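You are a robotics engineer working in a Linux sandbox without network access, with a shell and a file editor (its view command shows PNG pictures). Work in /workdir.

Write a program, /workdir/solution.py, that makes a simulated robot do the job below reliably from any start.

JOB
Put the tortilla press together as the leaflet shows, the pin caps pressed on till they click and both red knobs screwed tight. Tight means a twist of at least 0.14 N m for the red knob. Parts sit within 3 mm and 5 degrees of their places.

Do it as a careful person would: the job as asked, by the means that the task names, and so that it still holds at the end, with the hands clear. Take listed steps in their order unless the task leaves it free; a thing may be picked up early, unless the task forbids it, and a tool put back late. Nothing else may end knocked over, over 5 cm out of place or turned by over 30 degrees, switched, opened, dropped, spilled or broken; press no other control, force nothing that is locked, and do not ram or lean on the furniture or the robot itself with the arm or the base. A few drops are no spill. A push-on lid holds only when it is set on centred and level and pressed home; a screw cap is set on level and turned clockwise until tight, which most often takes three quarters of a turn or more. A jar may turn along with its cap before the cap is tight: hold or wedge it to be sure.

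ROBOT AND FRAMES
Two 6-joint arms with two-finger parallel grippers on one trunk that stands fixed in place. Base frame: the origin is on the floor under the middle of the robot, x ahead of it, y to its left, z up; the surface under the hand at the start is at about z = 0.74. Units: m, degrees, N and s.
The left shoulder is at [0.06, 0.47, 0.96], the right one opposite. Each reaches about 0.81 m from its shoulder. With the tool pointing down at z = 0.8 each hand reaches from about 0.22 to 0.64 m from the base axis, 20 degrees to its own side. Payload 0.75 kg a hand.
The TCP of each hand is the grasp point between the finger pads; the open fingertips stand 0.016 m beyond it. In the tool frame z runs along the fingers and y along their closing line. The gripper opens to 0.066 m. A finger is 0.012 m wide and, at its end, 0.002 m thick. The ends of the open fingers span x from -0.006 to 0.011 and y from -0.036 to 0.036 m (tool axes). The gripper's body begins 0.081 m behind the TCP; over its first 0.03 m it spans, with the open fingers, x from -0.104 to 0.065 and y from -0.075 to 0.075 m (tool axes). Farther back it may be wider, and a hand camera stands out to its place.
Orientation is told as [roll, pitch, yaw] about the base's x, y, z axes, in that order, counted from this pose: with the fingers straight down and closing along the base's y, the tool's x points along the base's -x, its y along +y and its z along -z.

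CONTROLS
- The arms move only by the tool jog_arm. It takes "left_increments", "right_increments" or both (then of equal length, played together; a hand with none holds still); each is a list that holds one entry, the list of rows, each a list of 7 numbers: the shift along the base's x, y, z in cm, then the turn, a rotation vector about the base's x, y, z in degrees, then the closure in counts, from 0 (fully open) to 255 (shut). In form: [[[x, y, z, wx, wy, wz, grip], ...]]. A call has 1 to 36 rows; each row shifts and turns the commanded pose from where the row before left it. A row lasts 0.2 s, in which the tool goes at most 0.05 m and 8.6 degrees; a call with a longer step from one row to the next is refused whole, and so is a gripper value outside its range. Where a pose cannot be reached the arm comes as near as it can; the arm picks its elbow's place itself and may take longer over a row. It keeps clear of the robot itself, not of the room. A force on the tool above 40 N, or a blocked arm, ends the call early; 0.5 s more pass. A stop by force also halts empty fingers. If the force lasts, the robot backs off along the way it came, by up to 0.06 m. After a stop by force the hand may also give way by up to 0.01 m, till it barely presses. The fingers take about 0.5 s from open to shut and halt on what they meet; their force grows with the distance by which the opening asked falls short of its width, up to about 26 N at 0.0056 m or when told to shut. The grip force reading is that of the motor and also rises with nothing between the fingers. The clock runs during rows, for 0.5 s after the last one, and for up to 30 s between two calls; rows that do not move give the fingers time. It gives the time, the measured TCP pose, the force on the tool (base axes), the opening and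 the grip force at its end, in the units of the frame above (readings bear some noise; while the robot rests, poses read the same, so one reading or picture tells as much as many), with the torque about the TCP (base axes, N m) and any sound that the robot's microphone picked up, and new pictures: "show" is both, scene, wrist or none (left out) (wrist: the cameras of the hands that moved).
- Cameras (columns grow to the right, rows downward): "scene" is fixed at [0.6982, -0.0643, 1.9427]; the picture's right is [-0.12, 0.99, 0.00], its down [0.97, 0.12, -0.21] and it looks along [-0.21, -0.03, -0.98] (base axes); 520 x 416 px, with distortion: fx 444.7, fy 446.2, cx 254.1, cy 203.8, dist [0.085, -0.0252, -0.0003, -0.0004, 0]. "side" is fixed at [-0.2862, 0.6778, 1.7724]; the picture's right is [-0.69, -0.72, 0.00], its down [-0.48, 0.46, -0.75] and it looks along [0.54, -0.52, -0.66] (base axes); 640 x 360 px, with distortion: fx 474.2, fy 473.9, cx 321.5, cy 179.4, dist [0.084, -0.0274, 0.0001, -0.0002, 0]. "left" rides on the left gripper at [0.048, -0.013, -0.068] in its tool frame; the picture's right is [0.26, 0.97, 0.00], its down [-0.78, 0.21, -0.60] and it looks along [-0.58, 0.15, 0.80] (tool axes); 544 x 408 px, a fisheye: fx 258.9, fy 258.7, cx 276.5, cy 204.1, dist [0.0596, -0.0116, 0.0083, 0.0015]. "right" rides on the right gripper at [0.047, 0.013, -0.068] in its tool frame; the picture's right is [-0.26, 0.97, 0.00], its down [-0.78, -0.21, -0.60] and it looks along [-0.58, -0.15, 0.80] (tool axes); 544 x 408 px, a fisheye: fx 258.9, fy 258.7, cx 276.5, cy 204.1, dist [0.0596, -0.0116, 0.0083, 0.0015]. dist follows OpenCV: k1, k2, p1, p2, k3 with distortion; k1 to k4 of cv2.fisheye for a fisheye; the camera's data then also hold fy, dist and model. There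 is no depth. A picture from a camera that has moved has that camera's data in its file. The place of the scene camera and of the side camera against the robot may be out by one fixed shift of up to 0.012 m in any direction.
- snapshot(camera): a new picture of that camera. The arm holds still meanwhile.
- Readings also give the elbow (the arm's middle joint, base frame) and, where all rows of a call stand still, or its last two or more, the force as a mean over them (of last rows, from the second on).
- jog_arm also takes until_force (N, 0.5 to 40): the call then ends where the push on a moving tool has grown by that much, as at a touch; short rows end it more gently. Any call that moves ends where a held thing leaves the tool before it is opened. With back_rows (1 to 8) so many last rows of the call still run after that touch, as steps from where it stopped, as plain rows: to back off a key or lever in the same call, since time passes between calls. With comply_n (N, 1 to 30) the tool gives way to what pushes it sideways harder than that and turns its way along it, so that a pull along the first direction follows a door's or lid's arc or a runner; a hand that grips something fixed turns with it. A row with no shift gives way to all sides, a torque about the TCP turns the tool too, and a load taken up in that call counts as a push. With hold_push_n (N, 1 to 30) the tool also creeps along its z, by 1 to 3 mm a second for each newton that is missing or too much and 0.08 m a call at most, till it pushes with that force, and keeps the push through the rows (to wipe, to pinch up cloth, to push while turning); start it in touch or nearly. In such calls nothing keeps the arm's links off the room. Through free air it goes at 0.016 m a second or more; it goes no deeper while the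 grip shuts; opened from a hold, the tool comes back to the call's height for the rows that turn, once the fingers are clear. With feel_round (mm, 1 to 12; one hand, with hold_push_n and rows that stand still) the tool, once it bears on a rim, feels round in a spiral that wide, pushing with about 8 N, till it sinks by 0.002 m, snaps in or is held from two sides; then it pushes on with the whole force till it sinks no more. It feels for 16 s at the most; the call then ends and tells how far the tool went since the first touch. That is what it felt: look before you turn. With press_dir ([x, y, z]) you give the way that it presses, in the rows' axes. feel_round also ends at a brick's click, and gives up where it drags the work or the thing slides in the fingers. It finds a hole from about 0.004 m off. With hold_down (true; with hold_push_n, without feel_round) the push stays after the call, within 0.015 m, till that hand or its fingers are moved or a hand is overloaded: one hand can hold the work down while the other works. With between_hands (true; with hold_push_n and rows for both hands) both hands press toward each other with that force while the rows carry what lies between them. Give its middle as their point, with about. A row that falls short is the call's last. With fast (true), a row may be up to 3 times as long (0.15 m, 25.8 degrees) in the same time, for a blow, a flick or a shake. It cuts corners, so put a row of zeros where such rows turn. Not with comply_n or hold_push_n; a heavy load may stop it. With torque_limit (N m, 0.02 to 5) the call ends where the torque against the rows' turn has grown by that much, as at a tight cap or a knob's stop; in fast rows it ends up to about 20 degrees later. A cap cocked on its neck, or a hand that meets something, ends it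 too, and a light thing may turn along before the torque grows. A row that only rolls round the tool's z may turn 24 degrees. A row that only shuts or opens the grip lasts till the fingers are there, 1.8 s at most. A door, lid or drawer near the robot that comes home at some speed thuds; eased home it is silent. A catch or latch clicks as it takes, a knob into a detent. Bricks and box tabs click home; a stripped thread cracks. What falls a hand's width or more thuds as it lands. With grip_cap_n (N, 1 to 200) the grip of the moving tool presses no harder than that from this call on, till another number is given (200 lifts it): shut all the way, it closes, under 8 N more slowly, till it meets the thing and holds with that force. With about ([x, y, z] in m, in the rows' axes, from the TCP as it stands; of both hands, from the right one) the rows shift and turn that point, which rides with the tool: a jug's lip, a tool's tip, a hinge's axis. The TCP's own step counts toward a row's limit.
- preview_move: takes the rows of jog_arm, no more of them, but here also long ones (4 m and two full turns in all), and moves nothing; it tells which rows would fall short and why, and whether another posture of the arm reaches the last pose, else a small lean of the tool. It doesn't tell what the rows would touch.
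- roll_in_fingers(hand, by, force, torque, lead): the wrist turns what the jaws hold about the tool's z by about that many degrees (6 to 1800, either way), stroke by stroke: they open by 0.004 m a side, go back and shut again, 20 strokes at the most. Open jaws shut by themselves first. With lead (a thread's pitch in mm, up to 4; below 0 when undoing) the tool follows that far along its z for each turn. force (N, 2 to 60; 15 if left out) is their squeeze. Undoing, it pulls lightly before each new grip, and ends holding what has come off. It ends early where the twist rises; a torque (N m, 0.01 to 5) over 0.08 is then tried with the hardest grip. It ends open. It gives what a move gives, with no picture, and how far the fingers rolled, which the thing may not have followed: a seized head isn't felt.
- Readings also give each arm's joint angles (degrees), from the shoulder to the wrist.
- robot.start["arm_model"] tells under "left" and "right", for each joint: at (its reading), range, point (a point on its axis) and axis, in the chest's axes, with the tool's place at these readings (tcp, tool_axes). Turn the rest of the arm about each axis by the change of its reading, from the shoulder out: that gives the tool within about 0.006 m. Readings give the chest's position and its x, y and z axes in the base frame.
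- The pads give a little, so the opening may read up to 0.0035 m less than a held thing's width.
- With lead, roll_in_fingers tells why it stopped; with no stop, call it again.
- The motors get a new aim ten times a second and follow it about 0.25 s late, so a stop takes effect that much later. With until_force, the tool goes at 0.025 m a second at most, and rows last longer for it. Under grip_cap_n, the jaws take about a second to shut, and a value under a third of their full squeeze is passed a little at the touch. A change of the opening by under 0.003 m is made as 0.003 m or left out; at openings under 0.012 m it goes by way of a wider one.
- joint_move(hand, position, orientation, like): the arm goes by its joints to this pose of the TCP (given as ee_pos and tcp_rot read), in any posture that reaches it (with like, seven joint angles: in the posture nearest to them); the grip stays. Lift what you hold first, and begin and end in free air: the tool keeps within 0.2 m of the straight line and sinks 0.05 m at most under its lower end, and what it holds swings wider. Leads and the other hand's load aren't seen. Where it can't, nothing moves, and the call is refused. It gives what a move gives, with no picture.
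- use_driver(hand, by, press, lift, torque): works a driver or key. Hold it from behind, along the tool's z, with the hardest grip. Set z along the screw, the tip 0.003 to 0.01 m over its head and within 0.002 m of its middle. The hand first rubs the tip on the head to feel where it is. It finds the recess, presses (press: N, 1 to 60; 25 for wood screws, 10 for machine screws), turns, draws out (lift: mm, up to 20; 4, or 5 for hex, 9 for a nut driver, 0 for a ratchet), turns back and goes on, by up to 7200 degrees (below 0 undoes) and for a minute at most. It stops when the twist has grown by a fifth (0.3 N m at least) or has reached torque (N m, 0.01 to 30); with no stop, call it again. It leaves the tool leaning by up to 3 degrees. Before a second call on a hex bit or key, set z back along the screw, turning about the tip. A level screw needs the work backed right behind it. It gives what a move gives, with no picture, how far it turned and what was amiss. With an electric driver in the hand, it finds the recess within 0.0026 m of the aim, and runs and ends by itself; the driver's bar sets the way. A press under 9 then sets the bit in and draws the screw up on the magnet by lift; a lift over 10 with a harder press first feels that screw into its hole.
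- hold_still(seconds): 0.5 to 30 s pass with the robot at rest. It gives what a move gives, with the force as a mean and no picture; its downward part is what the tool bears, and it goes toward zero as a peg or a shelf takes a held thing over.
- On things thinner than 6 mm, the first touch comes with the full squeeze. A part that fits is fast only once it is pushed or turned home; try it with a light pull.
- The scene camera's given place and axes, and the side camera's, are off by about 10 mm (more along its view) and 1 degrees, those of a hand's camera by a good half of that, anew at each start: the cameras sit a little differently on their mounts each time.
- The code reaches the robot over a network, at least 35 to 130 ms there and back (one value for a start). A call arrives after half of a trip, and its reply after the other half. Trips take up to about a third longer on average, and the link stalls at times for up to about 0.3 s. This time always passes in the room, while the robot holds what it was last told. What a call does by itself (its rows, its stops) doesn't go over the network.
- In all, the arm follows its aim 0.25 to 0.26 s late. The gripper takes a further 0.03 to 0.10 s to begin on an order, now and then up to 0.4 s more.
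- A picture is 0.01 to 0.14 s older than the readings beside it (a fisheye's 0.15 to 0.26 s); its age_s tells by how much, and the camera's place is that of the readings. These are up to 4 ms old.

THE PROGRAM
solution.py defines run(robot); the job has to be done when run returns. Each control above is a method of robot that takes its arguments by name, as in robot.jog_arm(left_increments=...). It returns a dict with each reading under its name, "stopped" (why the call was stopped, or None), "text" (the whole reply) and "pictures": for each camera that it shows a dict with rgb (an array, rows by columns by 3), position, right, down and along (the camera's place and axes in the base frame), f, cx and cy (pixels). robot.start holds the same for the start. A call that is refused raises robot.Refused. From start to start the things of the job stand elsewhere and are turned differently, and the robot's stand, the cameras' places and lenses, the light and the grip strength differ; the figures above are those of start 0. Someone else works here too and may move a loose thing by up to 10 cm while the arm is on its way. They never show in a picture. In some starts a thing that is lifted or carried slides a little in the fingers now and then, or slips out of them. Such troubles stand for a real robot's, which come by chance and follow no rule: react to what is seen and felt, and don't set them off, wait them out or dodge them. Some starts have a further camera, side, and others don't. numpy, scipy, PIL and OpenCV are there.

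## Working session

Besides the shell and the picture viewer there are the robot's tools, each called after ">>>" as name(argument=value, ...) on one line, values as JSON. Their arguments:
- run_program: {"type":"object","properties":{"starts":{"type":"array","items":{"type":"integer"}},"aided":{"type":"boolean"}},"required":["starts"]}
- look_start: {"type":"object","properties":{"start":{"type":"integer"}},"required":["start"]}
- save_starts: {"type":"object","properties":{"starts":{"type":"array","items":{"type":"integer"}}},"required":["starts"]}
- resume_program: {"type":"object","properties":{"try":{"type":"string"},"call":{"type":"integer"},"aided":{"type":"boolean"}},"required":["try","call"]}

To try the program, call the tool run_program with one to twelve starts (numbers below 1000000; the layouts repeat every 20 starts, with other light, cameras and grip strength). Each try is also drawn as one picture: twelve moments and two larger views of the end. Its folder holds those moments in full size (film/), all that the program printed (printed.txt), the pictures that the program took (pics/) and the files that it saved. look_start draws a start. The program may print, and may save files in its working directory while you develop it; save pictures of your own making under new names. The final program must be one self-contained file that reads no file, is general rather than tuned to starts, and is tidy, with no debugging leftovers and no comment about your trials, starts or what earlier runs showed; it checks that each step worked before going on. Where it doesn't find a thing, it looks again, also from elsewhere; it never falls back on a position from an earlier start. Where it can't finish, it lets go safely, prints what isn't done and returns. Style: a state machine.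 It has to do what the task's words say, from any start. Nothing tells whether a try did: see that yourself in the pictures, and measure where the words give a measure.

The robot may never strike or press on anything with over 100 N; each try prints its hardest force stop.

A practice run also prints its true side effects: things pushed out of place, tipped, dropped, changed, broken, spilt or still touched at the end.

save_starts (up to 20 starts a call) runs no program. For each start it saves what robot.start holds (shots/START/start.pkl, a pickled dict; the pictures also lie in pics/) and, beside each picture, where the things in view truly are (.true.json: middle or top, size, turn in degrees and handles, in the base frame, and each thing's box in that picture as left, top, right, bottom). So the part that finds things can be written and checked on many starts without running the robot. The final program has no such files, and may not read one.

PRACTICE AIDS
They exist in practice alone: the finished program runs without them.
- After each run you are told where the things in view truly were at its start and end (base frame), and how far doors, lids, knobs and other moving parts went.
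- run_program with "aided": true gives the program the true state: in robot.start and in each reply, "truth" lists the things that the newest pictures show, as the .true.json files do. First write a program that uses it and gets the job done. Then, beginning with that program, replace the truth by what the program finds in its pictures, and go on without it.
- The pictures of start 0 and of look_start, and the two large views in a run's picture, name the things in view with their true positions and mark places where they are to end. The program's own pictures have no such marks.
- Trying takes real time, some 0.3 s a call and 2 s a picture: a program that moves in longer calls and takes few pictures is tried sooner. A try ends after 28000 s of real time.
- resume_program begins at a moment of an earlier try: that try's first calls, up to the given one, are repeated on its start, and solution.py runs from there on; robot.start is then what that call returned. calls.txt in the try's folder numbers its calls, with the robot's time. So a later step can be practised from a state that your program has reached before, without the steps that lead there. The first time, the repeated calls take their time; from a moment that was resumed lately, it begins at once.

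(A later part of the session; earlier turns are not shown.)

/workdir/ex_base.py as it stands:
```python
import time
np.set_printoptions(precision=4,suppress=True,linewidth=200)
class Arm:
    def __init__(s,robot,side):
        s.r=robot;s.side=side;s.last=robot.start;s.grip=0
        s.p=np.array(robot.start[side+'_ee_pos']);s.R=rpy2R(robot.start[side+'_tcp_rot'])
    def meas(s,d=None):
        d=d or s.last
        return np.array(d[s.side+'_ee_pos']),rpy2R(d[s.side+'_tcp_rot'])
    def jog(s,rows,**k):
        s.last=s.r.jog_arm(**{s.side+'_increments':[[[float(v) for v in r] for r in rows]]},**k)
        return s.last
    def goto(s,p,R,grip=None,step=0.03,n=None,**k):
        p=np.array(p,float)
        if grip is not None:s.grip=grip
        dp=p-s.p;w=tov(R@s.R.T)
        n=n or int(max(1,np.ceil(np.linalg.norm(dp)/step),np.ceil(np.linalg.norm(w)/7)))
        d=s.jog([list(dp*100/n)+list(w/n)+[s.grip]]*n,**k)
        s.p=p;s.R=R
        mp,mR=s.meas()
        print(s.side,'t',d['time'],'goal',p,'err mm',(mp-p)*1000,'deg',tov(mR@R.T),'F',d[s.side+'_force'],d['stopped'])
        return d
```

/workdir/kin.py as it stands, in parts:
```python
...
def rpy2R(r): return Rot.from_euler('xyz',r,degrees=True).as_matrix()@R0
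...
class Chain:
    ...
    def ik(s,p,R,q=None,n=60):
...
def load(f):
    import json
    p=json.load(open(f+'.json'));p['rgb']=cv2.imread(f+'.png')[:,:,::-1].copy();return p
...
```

View /workdir/v/a.png

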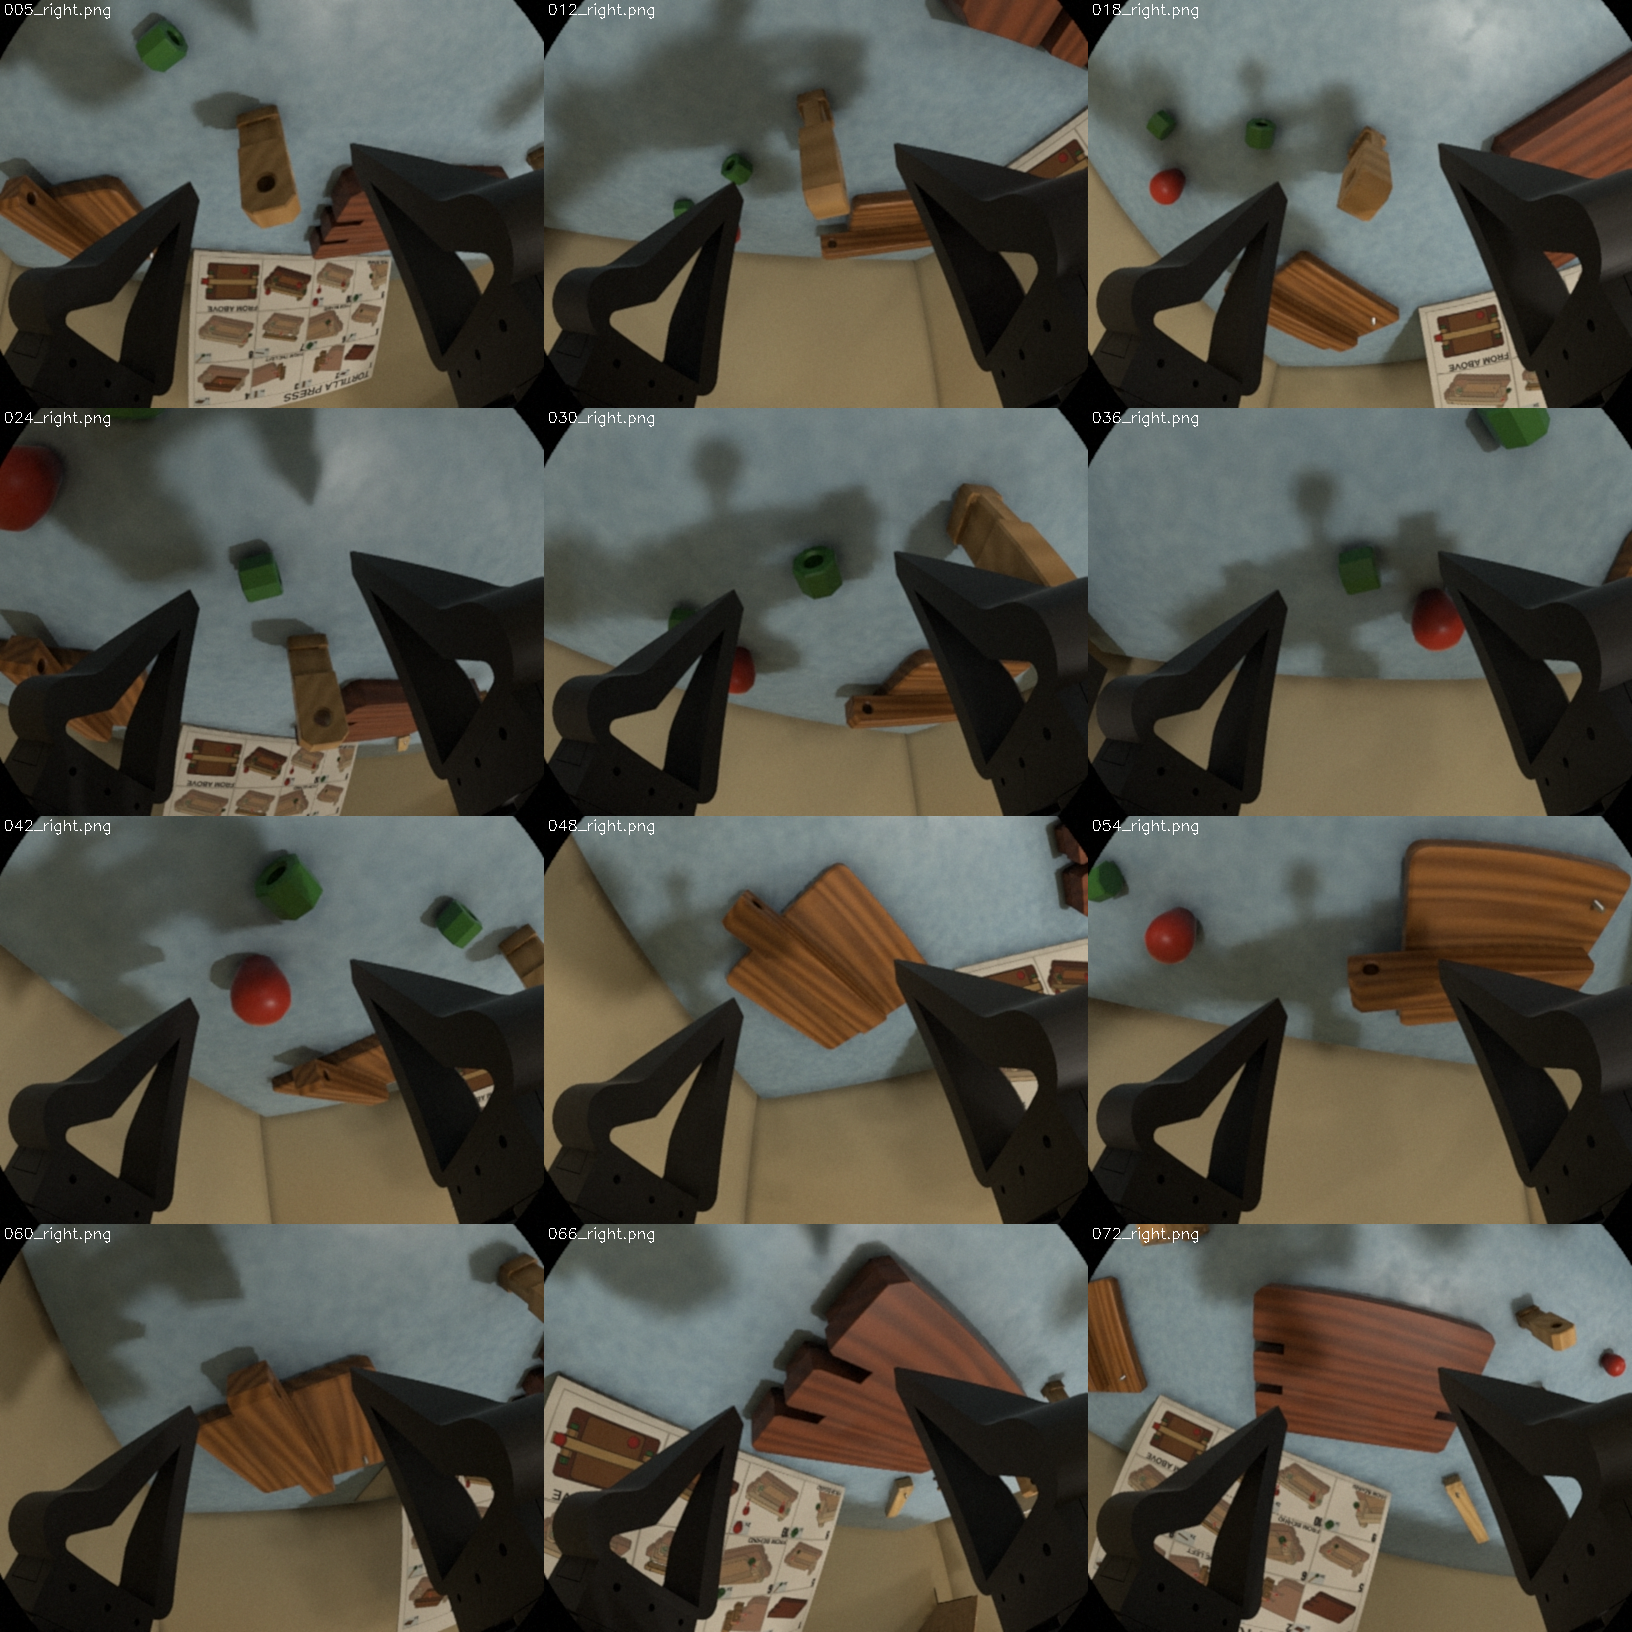

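View /workdir/v/b.png

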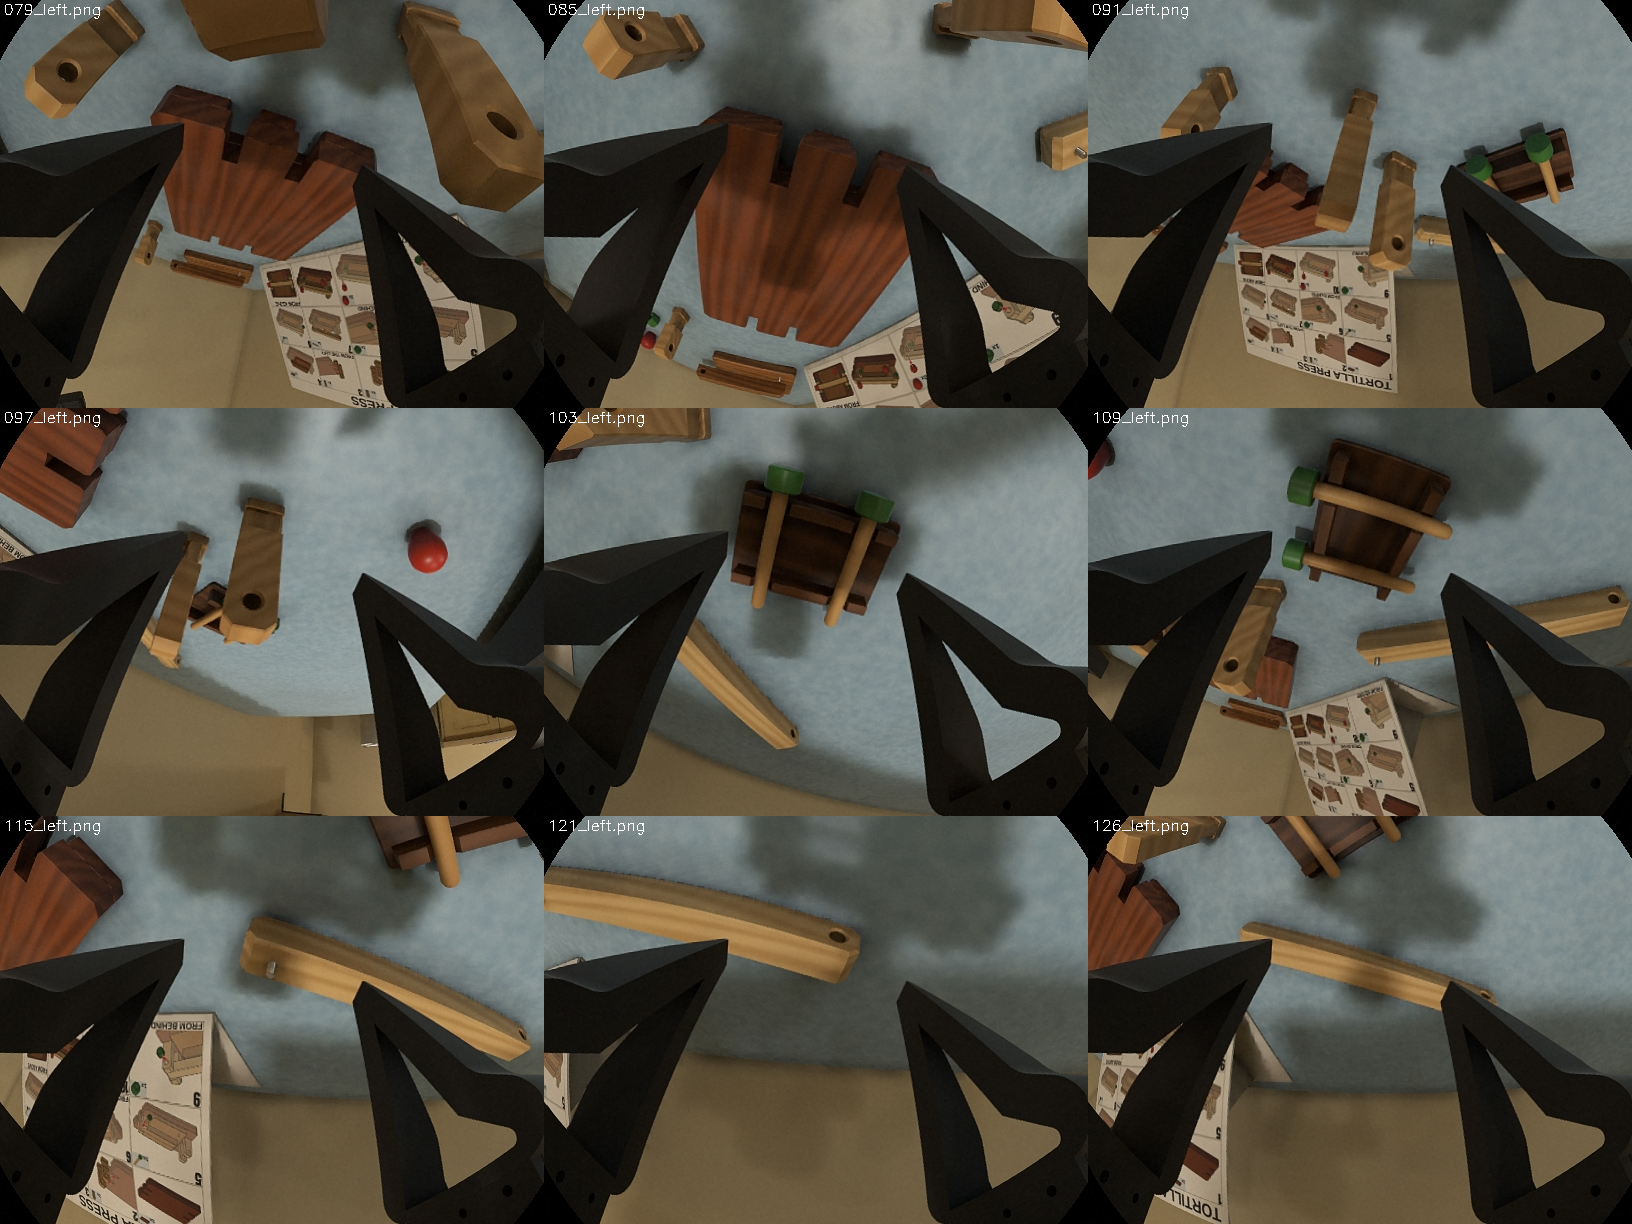

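```bash
cd /workdir; cat > crop.py <<'EOF'
import sys,cv2,numpy as np
# crop.py out cols size  file,cx,cy,half[,gamma] ...   (rotated 180 if env ROT)
import os
out,cols,S=sys.argv[1],int(sys.argv[2]),int(sys.argv[3]);ims=[]
for a in sys.argv[4:]:
    t=a.split(',');f=t[0];cx,cy,h=map(float,t[1:4]);g=float(t[4]) if len(t)>4 else 0.7
    i=cv2.imread(f);k=S/(2*h)
    M=np.array([[k,0,S/2-k*cx],[0,k,S/2-k*cy]]);o=cv2.warpAffine(i,M,(S,S),flags=cv2.INTER_CUBIC)
    o=(255*(o/255.)**g).astype(np.uint8)
    st=10 if h<70 else 20
    for v in range(0,640,st):
        x=int(k*(v-cx)+S/2);y=int(k*(v-cy)+S/2)
        if 0<x<S: cv2.line(o,(x,0),(x,5),(255,255,255));cv2.putText(o,str(v),(x-10,16),0,0.35,(0,255,255),1)
        if 0<y<S: cv2.line(o,(0,y),(5,y),(255,255,255));cv2.putText(o,str(v),(6,y+4),0,0.35,(0,255,255),1)
    ims.append(o)
while len(ims)%cols: ims.append(ims[0]*0)
cv2.imwrite(out,np.vstack([np.hstack(ims[r*cols:r*cols+cols]) for r in range(len(ims)//cols)]))
EOF
D=runs/004_start20/pics; python3 crop.py v/a.png 3 540 $D/079_left.png,275,140,60,0.5 $D/085_left.png,275,160,60,0.5 $D/066_right.png,270,150,70,0.5 $D/091_left.png,285,140,60 $D/097_left.png,255,160,85 $D/079_left.png,470,110,110
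```

```text
(no output)
```

View /workdir/v/a.png

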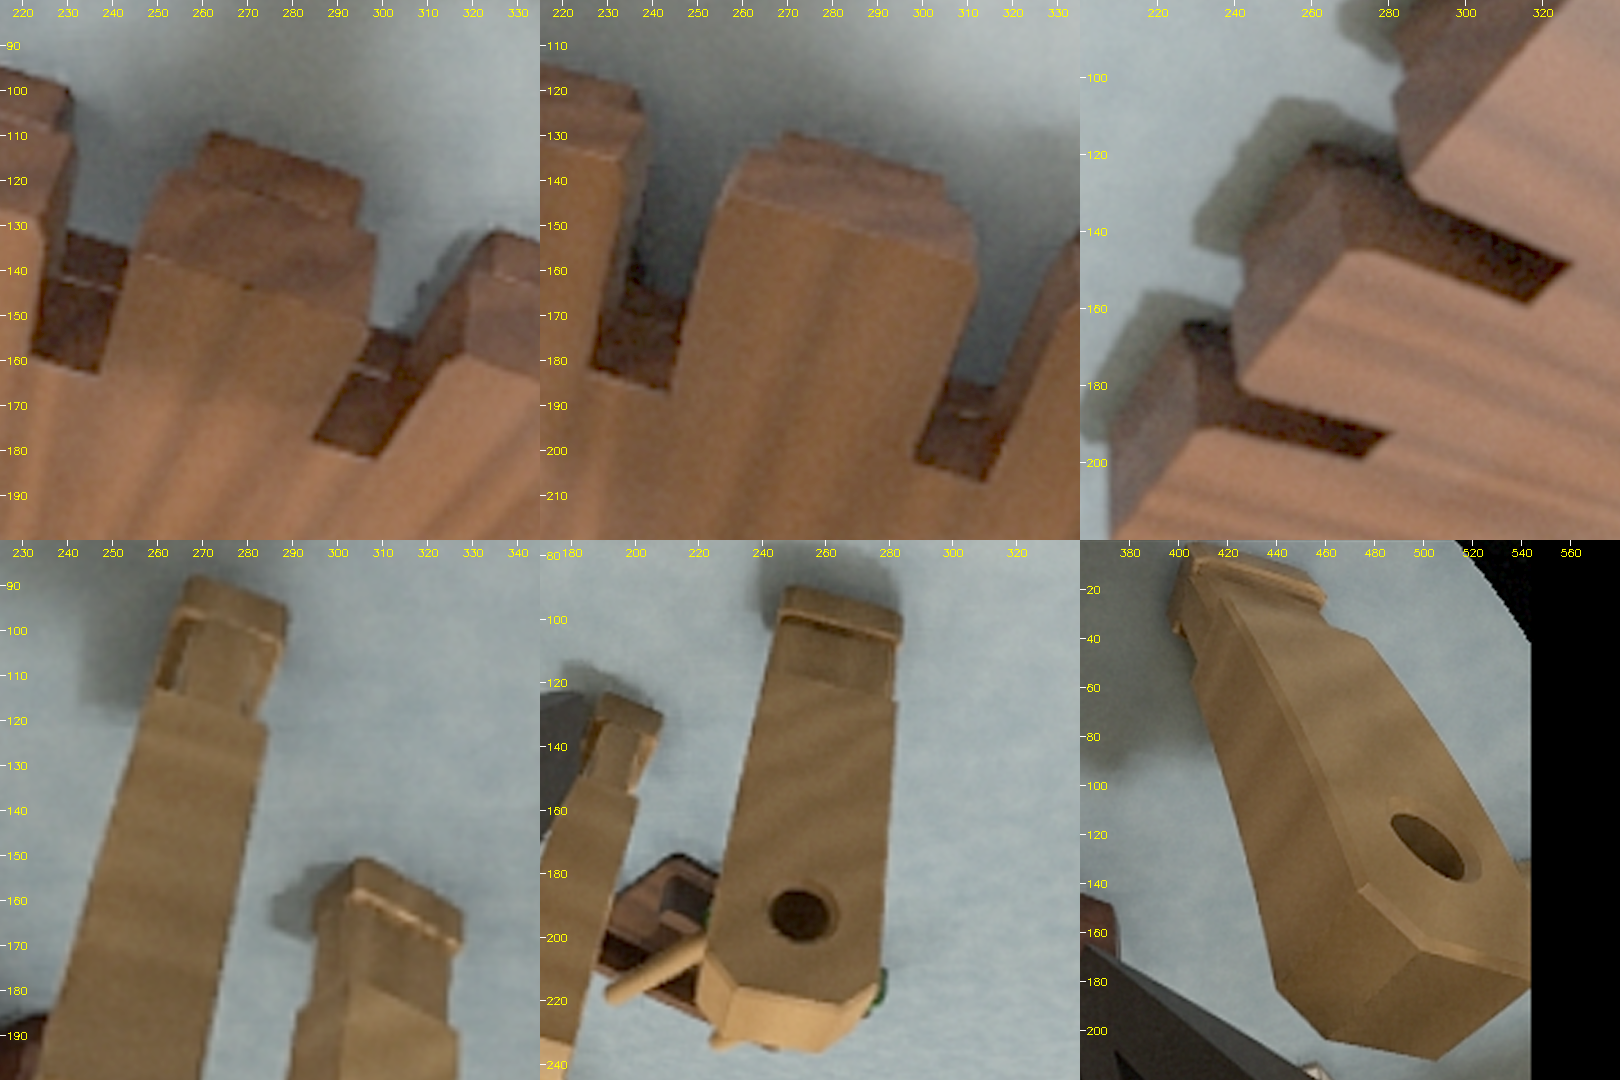

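```bash
cd /workdir
cat > ex_log.py <<'EOF'
class Logged:
    def __init__(s,robot):
        s._r=robot;s.start=robot.start;s.Refused=robot.Refused;s.f=open('log.pkl','wb');s._put('start',{},robot.start);s.note=None
    def _put(s,name,k,d):
        e=dict(d);e['pictures']={c:{**p,'rgb':cv2.imencode('.png',p['rgb'][:,:,::-1])[1]} for c,p in (d.get('pictures') or {}).items()}
        pickle.dump((name,k,e,getattr(s,'note',None),time.time()),s.f);s.f.flush()
    def __getattr__(s,name):
        def f(**k):
            d=getattr(s._r,name)(**k);s._put(name,k,d);return d
        return f
EOF
cat >> kin.py <<'EOF'
def readlog(d):
    out=[];f=open(d+'/log.pkl','rb')
    while True:
        try: out.append(pickle.load(f))
        except Exception: break
    return out
def dec(p):
    p=dict(p);p['rgb']=cv2.imdecode(p['rgb'],1)[:,:,::-1].copy();return p
EOF
sed -i "s/^        print(s.side,'t'.*/        pass/; s/^    def jog(s,rows,\*\*k):/    def jog(s,rows,**k):/" ex_base.py
python3 - <<'EOF'
s=open('ex_base.py').read()
s=s.replace("        d=s.jog([list","        s.r.note=(s.side,p.copy(),R.copy())\n        d=s.jog([list")
open('ex_base.py','w').write(s)
EOF
cat > e3.py <<'EOF'
def run(robot):
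    robot=Logged(robot)
    L=Arm(robot,'left');R=Arm(robot,'right')
    C={s:Chain(robot.start['arm_model'][s]) for s in('left','right')}
    b=np.array([o for o in robot.start['truth'] if o['name']=='press base'][0]['centre']) if isinstance(robot.start['truth'],list) else np.array([o for o in robot.start['truth']['things'] if o['name']=='press base'][0]['centre'])
    rng=np.random.default_rng(int(b[0]*1000))
    L.goto([0.33,0.35,1.03],rpy2R([0,0,0]))
    for A,sg in((R,-1),(L,1)):
        sh=np.array([0.06,0.47*sg]);n=0
        for it in range(4000):
            az=np.degrees(np.arctan2(*(b[:2]-sh)[::-1]))
            yaw=az+rng.uniform(-75,75);Rt=rpy2R([rng.uniform(-15,15),rng.uniform(-40,10),yaw])
            p=np.r_[b[:2]+rng.uniform(-0.25,0.25,2),rng.uniform(0.9,0.98)]
            cam=p+Rt@[0.048,-0.013*sg,-0.068];d=Rt.T@(b-cam);d/=np.linalg.norm(d)
            if d@[-0.33,0.1*sg,0.94]<0.96 or p[0]>0.6: continue
            q0=np.array(A.last[A.side+'_joint angles'])[[0,1,3,4,5,6]]
            q,e=C[A.side].ik(p,Rt,q0)
            if e>1e-4 or q[2]<38 or q[4]<25 or abs(q[3])>70: continue
            A.goto(p,Rt,step=0.04);A.goto(p,Rt,n=2,show='wrist')
            if n%4==0:
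                for dd in([0,0,0.03],[0,0,0],[0.02,-0.02*sg,0],[0,0,0]) if n else ([0.025,0.025*sg,0],[0,0,0],[-0.025,-0.025*sg,0],[0,0,0]):
                    A.goto(p+dd,Rt,n=3)
                    if not any(dd): A.goto(p,Rt,n=2,show='wrist')
            n+=1
            if n==12:break
        if sg==1:
            p=np.array([0.42,0.1,0.93]);Rt=rpy2R([0,-25,-45]);A.goto(p,Rt)
            for ax in(2,0):
                for st in [3]*7+[-3]*12+[3]*5:
                    p=p+np.eye(3)[ax]*st/1000;A.goto(p,Rt)
        A.goto([0.33,0.35*sg,1.03],rpy2R([0,0,0]),step=0.04)
EOF
cat kin.py ex_base.py ex_log.py e3.py > solution.py
```

```text
(no output)
```

>>> run_program(starts=[1,2,9,18], aided=true)

```text
start 1: the program crashed; ended at 0 s after 0 calls; force stops 0; side effects: none; picture: runs/005_start1/film.png
truly, at the start (base frame, m): press base middle [0.409, -0.05, 0.756], turned 161.0 degrees; short upright middle [0.337, -0.466, 0.781], turned -8.0 degrees; tall upright middle [0.74, 0.231, 0.795], turned -20.0 degrees; short upright middle [0.612, -0.059, 0.781], turned -88.0 degrees; tall upright middle [0.685, 0.313, 0.795], turned -166.0 degrees; pressing plate middle [0.648, -0.443, 0.763], turned -98.0 degrees; press lever middle [0.619, 0.235, 0.759], turned -90.0 degrees; hinge pin middle [0.432, 0.328, 0.761], turned -68.0 degrees; hinge pin middle [0.453, 0.276, 0.761], turned -68.0 degrees; red knob middle [0.437, -0.257, 0.758], turned 159.0 degrees; red knob middle [0.559, 0.139, 0.758], turned -27.0 degrees; pin cap middle [0.3, -0.387, 0.751], turned -100.0 degrees; pin cap middle [0.473, -0.473, 0.751], turned -88.0 degrees; pin rest middle [0.444, 0.303, 0.751], turned -68.0 degrees
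truly, at the end (base frame, m): press base middle [0.409, -0.05, 0.756], turned 161.0 degrees; short upright middle [0.337, -0.466, 0.781], turned -8.0 degrees; tall upright middle [0.74, 0.231, 0.795], turned -20.0 degrees; short upright middle [0.612, -0.059, 0.781], turned -88.0 degrees; tall upright middle [0.685, 0.313, 0.795], turned -166.0 degrees; pressing plate middle [0.648, -0.443, 0.763], turned -98.0 degrees; press lever middle [0.619, 0.235, 0.759], turned -90.0 degrees; hinge pin middle [0.432, 0.328, 0.761], turned -68.0 degrees; hinge pin middle [0.453, 0.276, 0.761], turned -68.0 degrees; red knob middle [0.437, -0.257, 0.758], turned 159.0 degrees; red knob middle [0.559, 0.139, 0.758], turned -27.0 degrees; pin cap middle [0.3, -0.387, 0.751], turned -100.0 degrees; pin cap middle [0.473, -0.473, 0.751], turned -88.0 degrees; pin rest middle [0.444, 0.303, 0.751], turned -68.0 degrees
Traceback (most recent call last):
  File "solution.py", line 106, in run
    robot=Logged(robot)
  File "solution.py", line 97, in __init__
    s._r=robot;s.start=robot.start;s.Refused=robot.Refused;s.f=open('log.pkl','wb');s._put('start',{},robot.start);s.note=None
                                                                                    ~~~~~~^^^^^^^^^^^^^^^^^^^^^^^^
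  File "solution.py", line 100, in _put
    pickle.dump((name,k,e,getattr(s,'note',None),time.time()),s.f);s.f.flush()
    ~~~~~~~~~~~^^^^^^^^^^^^^^^^^^^^^^^^^^^^^^^^^^^^^^^^^^^^^^^^^^^
AttributeError: Can't get local object 'Logged.__getattr__.<locals>.f'

start 2: the program crashed; ended at 0 s after 0 calls; force stops 0; side effects: none; picture: runs/005_start2/film.png
truly, at the start (base frame, m): press base middle [0.502, -0.117, 0.756], turned -95.0 degrees; short upright middle [0.633, -0.289, 0.781], turned -81.0 degrees; tall upright middle [0.284, 0.178, 0.795], turned 66.0 degrees; short upright middle [0.39, -0.371, 0.781], turned 65.0 degrees; tall upright middle [0.559, 0.063, 0.795], turned -110.0 degrees; pressing plate middle [0.642, -0.476, 0.763], turned -53.0 degrees; press lever middle [0.539, 0.175, 0.759], turned -8.0 degrees; hinge pin middle [0.388, 0.328, 0.761], turned -90.0 degrees; hinge pin middle [0.388, 0.272, 0.761], turned -90.0 degrees; red knob middle [0.346, -0.209, 0.758], turned -20.0 degrees; red knob middle [0.332, -0.132, 0.758], turned 174.0 degrees; pin cap middle [0.284, -0.359, 0.751], turned -105.0 degrees; pin cap middle [0.467, -0.344, 0.751], turned -73.0 degrees; pin rest middle [0.39, 0.3, 0.751], turned -90.0 degrees
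truly, at the end (base frame, m): press base middle [0.502, -0.117, 0.756], turned -95.0 degrees; short upright middle [0.633, -0.289, 0.781], turned -81.0 degrees; tall upright middle [0.284, 0.178, 0.795], turned 66.0 degrees; short upright middle [0.39, -0.371, 0.781], turned 65.0 degrees; tall upright middle [0.559, 0.063, 0.795], turned -110.0 degrees; pressing plate middle [0.642, -0.476, 0.763], turned -53.0 degrees; press lever middle [0.539, 0.175, 0.759], turned -8.0 degrees; hinge pin middle [0.388, 0.328, 0.761], turned -90.0 degrees; hinge pin middle [0.388, 0.272, 0.761], turned -90.0 degrees; red knob middle [0.346, -0.209, 0.758], turned -20.0 degrees; red knob middle [0.332, -0.132, 0.758], turned 174.0 degrees; pin cap middle [0.284, -0.359, 0.751], turned -105.0 degrees; pin cap middle [0.467, -0.344, 0.751], turned -73.0 degrees; pin rest middle [0.39, 0.3, 0.751], turned -90.0 degrees
Traceback (most recent call last):
  File "solution.py", line 106, in run
    robot=Logged(robot)
  File "solution.py", line 97, in __init__
    s._r=robot;s.start=robot.start;s.Refused=robot.Refused;s.f=open('log.pkl','wb');s._put('start',{},robot.start);s.note=None
                                                                                    ~~~~~~^^^^^^^^^^^^^^^^^^^^^^^^
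  File "solution.py", line 100, in _put
    pickle.dump((name,k,e,getattr(s,'note',None),time.time()),s.f);s.f.flush()
    ~~~~~~~~~~~^^^^^^^^^^^^^^^^^^^^^^^^^^^^^^^^^^^^^^^^^^^^^^^^^^^
AttributeError: Can't get local object 'Logged.__getattr__.<locals>.f'

start 9: the program crashed; ended at 0 s after 0 calls; force stops 0; side effects: none; picture: runs/005_start9/film.png
truly, at the start (base frame, m): press base middle [0.486, -0.05, 0.756], turned -91.0 degrees; short upright middle [0.317, -0.332, 0.781], turned 143.0 degrees; tall upright middle [0.409, 0.128, 0.795], turned -83.0 degrees; short upright middle [0.322, -0.16, 0.781], turned 137.0 degrees; tall upright middle [0.354, -0.033, 0.795], turned 138.0 degrees; pressing plate middle [0.644, -0.453, 0.763], turned 20.0 degrees; press lever middle [0.649, 0.255, 0.759], turned -98.0 degrees; hinge pin middle [0.358, 0.296, 0.761], turned -70.0 degrees; hinge pin middle [0.377, 0.243, 0.761], turned -70.0 degrees; red knob middle [0.434, -0.246, 0.758], turned 57.0 degrees; red knob middle [0.515, 0.135, 0.758], turned -111.0 degrees; pin cap middle [0.459, -0.384, 0.751], turned -57.0 degrees; pin cap middle [0.34, -0.492, 0.751], turned -61.0 degrees; pin rest middle [0.37, 0.27, 0.751], turned -70.0 degrees
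truly, at the end (base frame, m): press base middle [0.486, -0.05, 0.756], turned -91.0 degrees; short upright middle [0.317, -0.332, 0.781], turned 143.0 degrees; tall upright middle [0.409, 0.128, 0.795], turned -83.0 degrees; short upright middle [0.322, -0.16, 0.781], turned 137.0 degrees; tall upright middle [0.354, -0.033, 0.795], turned 138.0 degrees; pressing plate middle [0.644, -0.453, 0.763], turned 20.0 degrees; press lever middle [0.649, 0.255, 0.759], turned -98.0 degrees; hinge pin middle [0.358, 0.296, 0.761], turned -70.0 degrees; hinge pin middle [0.377, 0.243, 0.761], turned -70.0 degrees; red knob middle [0.434, -0.246, 0.758], turned 57.0 degrees; red knob middle [0.515, 0.135, 0.758], turned -111.0 degrees; pin cap middle [0.459, -0.384, 0.751], turned -57.0 degrees; pin cap middle [0.34, -0.492, 0.751], turned -61.0 degrees; pin rest middle [0.37, 0.27, 0.751], turned -70.0 degrees
Traceback (most recent call last):
  File "solution.py", line 106, in run
    robot=Logged(robot)
  File "solution.py", line 97, in __init__
    s._r=robot;s.start=robot.start;s.Refused=robot.Refused;s.f=open('log.pkl','wb');s._put('start',{},robot.start);s.note=None
                                                                                    ~~~~~~^^^^^^^^^^^^^^^^^^^^^^^^
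  File "solution.py", line 100, in _put
    pickle.dump((name,k,e,getattr(s,'note',None),time.time()),s.f);s.f.flush()
    ~~~~~~~~~~~^^^^^^^^^^^^^^^^^^^^^^^^^^^^^^^^^^^^^^^^^^^^^^^^^^^
AttributeError: Can't get local object 'Logged.__getattr__.<locals>.f'

start 18: the program crashed; ended at 0 s after 0 calls; force stops 0; side effects: none; picture: runs/005_start18/film.png
truly, at the start (base frame, m): press base middle [0.513, -0.045, 0.756], turned 4.0 degrees; short upright middle [0.379, -0.235, 0.781], turned 99.0 degrees; tall upright middle [0.467, 0.326, 0.795], turned 25.0 degrees; short upright middle [0.318, -0.418, 0.781], turned 84.0 degrees; tall upright middle [0.333, 0.105, 0.795], turned 3.0 degrees; pressing plate middle [0.57, -0.428, 0.763], turned -70.0 degrees; press lever middle [0.691, 0.219, 0.759], turned -160.0 degrees; hinge pin middle [0.447, 0.234, 0.761], turned -91.0 degrees; hinge pin middle [0.447, 0.178, 0.761], turned -91.0 degrees; red knob middle [0.313, -0.119, 0.758], turned 174.0 degrees; red knob middle [0.226, 0.266, 0.758], turned 62.0 degrees; pin cap middle [0.37, -0.299, 0.751], turned -76.0 degrees; pin cap middle [0.356, -0.352, 0.751], turned -109.0 degrees; pin rest middle [0.449, 0.206, 0.751], turned -91.0 degrees
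truly, at the end (base frame, m): press base middle [0.513, -0.045, 0.756], turned 4.0 degrees; short upright middle [0.379, -0.235, 0.781], turned 99.0 degrees; tall upright middle [0.467, 0.326, 0.795], turned 25.0 degrees; short upright middle [0.318, -0.418, 0.781], turned 84.0 degrees; tall upright middle [0.333, 0.105, 0.795], turned 3.0 degrees; pressing plate middle [0.57, -0.428, 0.763], turned -70.0 degrees; press lever middle [0.691, 0.219, 0.759], turned -160.0 degrees; hinge pin middle [0.447, 0.234, 0.761], turned -91.0 degrees; hinge pin middle [0.447, 0.178, 0.761], turned -91.0 degrees; red knob middle [0.313, -0.119, 0.758], turned 174.0 degrees; red knob middle [0.226, 0.266, 0.758], turned 62.0 degrees; pin cap middle [0.37, -0.299, 0.751], turned -76.0 degrees; pin cap middle [0.356, -0.352, 0.751], turned -109.0 degrees; pin rest middle [0.449, 0.206, 0.751], turned -91.0 degrees
Traceback (most recent call last):
  File "solution.py", line 106, in run
    robot=Logged(robot)
  File "solution.py", line 97, in __init__
    s._r=robot;s.start=robot.start;s.Refused=robot.Refused;s.f=open('log.pkl','wb');s._put('start',{},robot.start);s.note=None
                                                                                    ~~~~~~^^^^^^^^^^^^^^^^^^^^^^^^
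  File "solution.py", line 100, in _put
    pickle.dump((name,k,e,getattr(s,'note',None),time.time()),s.f);s.f.flush()
    ~~~~~~~~~~~^^^^^^^^^^^^^^^^^^^^^^^^^^^^^^^^^^^^^^^^^^^^^^^^^^^
AttributeError: Can't get local object 'Logged.__getattr__.<locals>.f'
```

```bash
cd /workdir; python3 -c "
from kin import *
import glob,time
for d in sorted(glob.glob('runs/*/log.pkl')):
    L=readlog(d[:-8]);print(d,len(L),time.ctime(L[0][4]),L[-1][4]-L[0][4],L[-1][2]['time'],sum(len(l[2]['pictures']) for l in L))
"
```

```text
Traceback (most recent call last):
  File "<string>", line 5, in <module>
    L=readlog(d[:-8]);print(d,len(L),time.ctime(L[0][4]),L[-1][4]-L[0][4],L[-1][2]['time'],sum(len(l[2]['pictures']) for l in L))
                                                ~^^^
IndexError: list index out of range
```

```bash
cd /workdir; rm -rf runs/005_*; sed -i "s/s._r=robot;s.start/s.note=None;s._r=robot;s.start/" ex_log.py; cat kin.py ex_base.py ex_log.py e3.py > solution.py
cat > mock0.py <<'EOF'
import pickle,json,runpy,os
class M:
    class Refused(Exception):pass
    start=pickle.load(open('/workdir/shots/1/start.pkl','rb'))
    start['truth']=json.load(open('/workdir/layouts.json'))['1']
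    def __getattr__(s,n): return lambda **k:{**s.start,'pictures':{}}
os.makedirs('/tmp/m',exist_ok=True);os.chdir('/tmp/m')
runpy.run_path('/workdir/solution.py')['run'](M());print('ok')
EOF
time python3 mock0.py
```

```text
ok
real	0m0.410s
user	0m0.583s
sys	0m0.032s
```

>>> run_program(starts=[1,9,18], aided=true)

```text
start 1: the program ran to its end; ended at 165 s after 136 calls; force stops 0; side effects: none; picture: runs/006_start1/film.png
truly, at the start (base frame, m): press base middle [0.409, -0.05, 0.756], turned 161.0 degrees; short upright middle [0.337, -0.466, 0.781], turned -8.0 degrees; tall upright middle [0.74, 0.231, 0.795], turned -20.0 degrees; short upright middle [0.612, -0.059, 0.781], turned -88.0 degrees; tall upright middle [0.685, 0.313, 0.795], turned -166.0 degrees; pressing plate middle [0.648, -0.443, 0.763], turned -98.0 degrees; press lever middle [0.619, 0.235, 0.759], turned -90.0 degrees; hinge pin middle [0.432, 0.328, 0.761], turned -68.0 degrees; hinge pin middle [0.453, 0.276, 0.761], turned -68.0 degrees; red knob middle [0.437, -0.257, 0.758], turned 159.0 degrees; red knob middle [0.559, 0.139, 0.758], turned -27.0 degrees; pin cap middle [0.3, -0.387, 0.751], turned -100.0 degrees; pin cap middle [0.473, -0.473, 0.751], turned -88.0 degrees; pin rest middle [0.444, 0.303, 0.751], turned -68.0 degrees
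truly, at the end (base frame, m): press base middle [0.409, -0.05, 0.756], turned 161.0 degrees; short upright middle [0.337, -0.466, 0.781], turned -8.0 degrees; tall upright middle [0.74, 0.231, 0.795], turned -20.0 degrees; short upright middle [0.612, -0.059, 0.781], turned -88.0 degrees; tall upright middle [0.685, 0.313, 0.795], turned -166.0 degrees; pressing plate middle [0.648, -0.443, 0.763], turned -98.0 degrees; press lever middle [0.619, 0.235, 0.759], turned -90.0 degrees; hinge pin middle [0.432, 0.328, 0.761], turned -68.0 degrees; hinge pin middle [0.453, 0.276, 0.761], turned -68.0 degrees; red knob middle [0.437, -0.257, 0.758], turned 159.0 degrees; red knob middle [0.559, 0.139, 0.758], turned -27.0 degrees; pin cap middle [0.3, -0.387, 0.751], turned -100.0 degrees; pin cap middle [0.473, -0.473, 0.751], turned -88.0 degrees; pin rest middle [0.444, 0.303, 0.751], turned -68.0 degrees

start 9: the program ran to its end; ended at 169 s after 136 calls; force stops 0; side effects: none; picture: runs/006_start9/film.png
truly, at the start (base frame, m): press base middle [0.486, -0.05, 0.756], turned -91.0 degrees; short upright middle [0.317, -0.332, 0.781], turned 143.0 degrees; tall upright middle [0.409, 0.128, 0.795], turned -83.0 degrees; short upright middle [0.322, -0.16, 0.781], turned 137.0 degrees; tall upright middle [0.354, -0.033, 0.795], turned 138.0 degrees; pressing plate middle [0.644, -0.453, 0.763], turned 20.0 degrees; press lever middle [0.649, 0.255, 0.759], turned -98.0 degrees; hinge pin middle [0.358, 0.296, 0.761], turned -70.0 degrees; hinge pin middle [0.377, 0.243, 0.761], turned -70.0 degrees; red knob middle [0.434, -0.246, 0.758], turned 57.0 degrees; red knob middle [0.515, 0.135, 0.758], turned -111.0 degrees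; pin cap middle [0.459, -0.384, 0.751], turned -57.0 degrees; pin cap middle [0.34, -0.492, 0.751], turned -61.0 degrees; pin rest middle [0.37, 0.27, 0.751], turned -70.0 degrees
truly, at the end (base frame, m): press base middle [0.486, -0.05, 0.756], turned -91.0 degrees; short upright middle [0.317, -0.332, 0.781], turned 143.0 degrees; tall upright middle [0.409, 0.128, 0.795], turned -83.0 degrees; short upright middle [0.322, -0.16, 0.781], turned 137.0 degrees; tall upright middle [0.354, -0.033, 0.795], turned 138.0 degrees; pressing plate middle [0.644, -0.453, 0.763], turned 20.0 degrees; press lever middle [0.649, 0.255, 0.759], turned -98.0 degrees; hinge pin middle [0.358, 0.296, 0.761], turned -70.0 degrees; hinge pin middle [0.377, 0.243, 0.761], turned -70.0 degrees; red knob middle [0.434, -0.246, 0.758], turned 57.0 degrees; red knob middle [0.515, 0.135, 0.758], turned -111.0 degrees; pin cap middle [0.459, -0.384, 0.751], turned -57.0 degrees; pin cap middle [0.34, -0.492, 0.751], turned -61.0 degrees; pin rest middle [0.37, 0.27, 0.751], turned -70.0 degrees

start 18: the program ran to its end; ended at 166 s after 136 calls; force stops 0; side effects: none; picture: runs/006_start18/film.png
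truly, at the start (base frame, m): press base middle [0.513, -0.045, 0.756], turned 4.0 degrees; short upright middle [0.379, -0.235, 0.781], turned 99.0 degrees; tall upright middle [0.467, 0.326, 0.795], turned 25.0 degrees; short upright middle [0.318, -0.418, 0.781], turned 84.0 degrees; tall upright middle [0.333, 0.105, 0.795], turned 3.0 degrees; pressing plate middle [0.57, -0.428, 0.763], turned -70.0 degrees; press lever middle [0.691, 0.219, 0.759], turned -160.0 degrees; hinge pin middle [0.447, 0.234, 0.761], turned -91.0 degrees; hinge pin middle [0.447, 0.178, 0.761], turned -91.0 degrees; red knob middle [0.313, -0.119, 0.758], turned 174.0 degrees; red knob middle [0.226, 0.266, 0.758], turned 62.0 degrees; pin cap middle [0.37, -0.299, 0.751], turned -76.0 degrees; pin cap middle [0.356, -0.352, 0.751], turned -109.0 degrees; pin rest middle [0.449, 0.206, 0.751], turned -91.0 degrees
truly, at the end (base frame, m): press base middle [0.513, -0.045, 0.756], turned 4.0 degrees; short upright middle [0.379, -0.235, 0.781], turned 99.0 degrees; tall upright middle [0.467, 0.326, 0.795], turned 25.0 degrees; short upright middle [0.318, -0.418, 0.781], turned 84.0 degrees; tall upright middle [0.333, 0.105, 0.795], turned 3.0 degrees; pressing plate middle [0.57, -0.428, 0.763], turned -70.0 degrees; press lever middle [0.691, 0.219, 0.759], turned -160.0 degrees; hinge pin middle [0.447, 0.234, 0.761], turned -91.0 degrees; hinge pin middle [0.447, 0.178, 0.761], turned -91.0 degrees; red knob middle [0.313, -0.119, 0.758], turned 174.0 degrees; red knob middle [0.226, 0.266, 0.758], turned 62.0 degrees; pin cap middle [0.37, -0.299, 0.751], turned -76.0 degrees; pin cap middle [0.356, -0.352, 0.751], turned -109.0 degrees; pin rest middle [0.449, 0.206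, 0.751], turned -91.0 degrees
```

```bash
cd /workdir; python3 -c "
from kin import *
import glob,time
for d in sorted(glob.glob('runs/*/log.pkl')):
    L=readlog(d[:-8]);print(d,len(L),time.ctime(L[0][4]),L[-1][4]-L[0][4],L[-1][2]['time'],sum(len(l[2]['pictures']) for l in L))
"
```

```text
runs/006_start1/log.pkl 137 Sat Dec 26 18:42:12 2026 250.1162986755371 164.7 40
runs/006_start18/log.pkl 137 Sat Dec 26 18:42:10 2026 251.6766345500946 165.7 40
runs/006_start9/log.pkl 137 Sat Dec 26 18:42:12 2026 245.36353278160095 168.9 40
```

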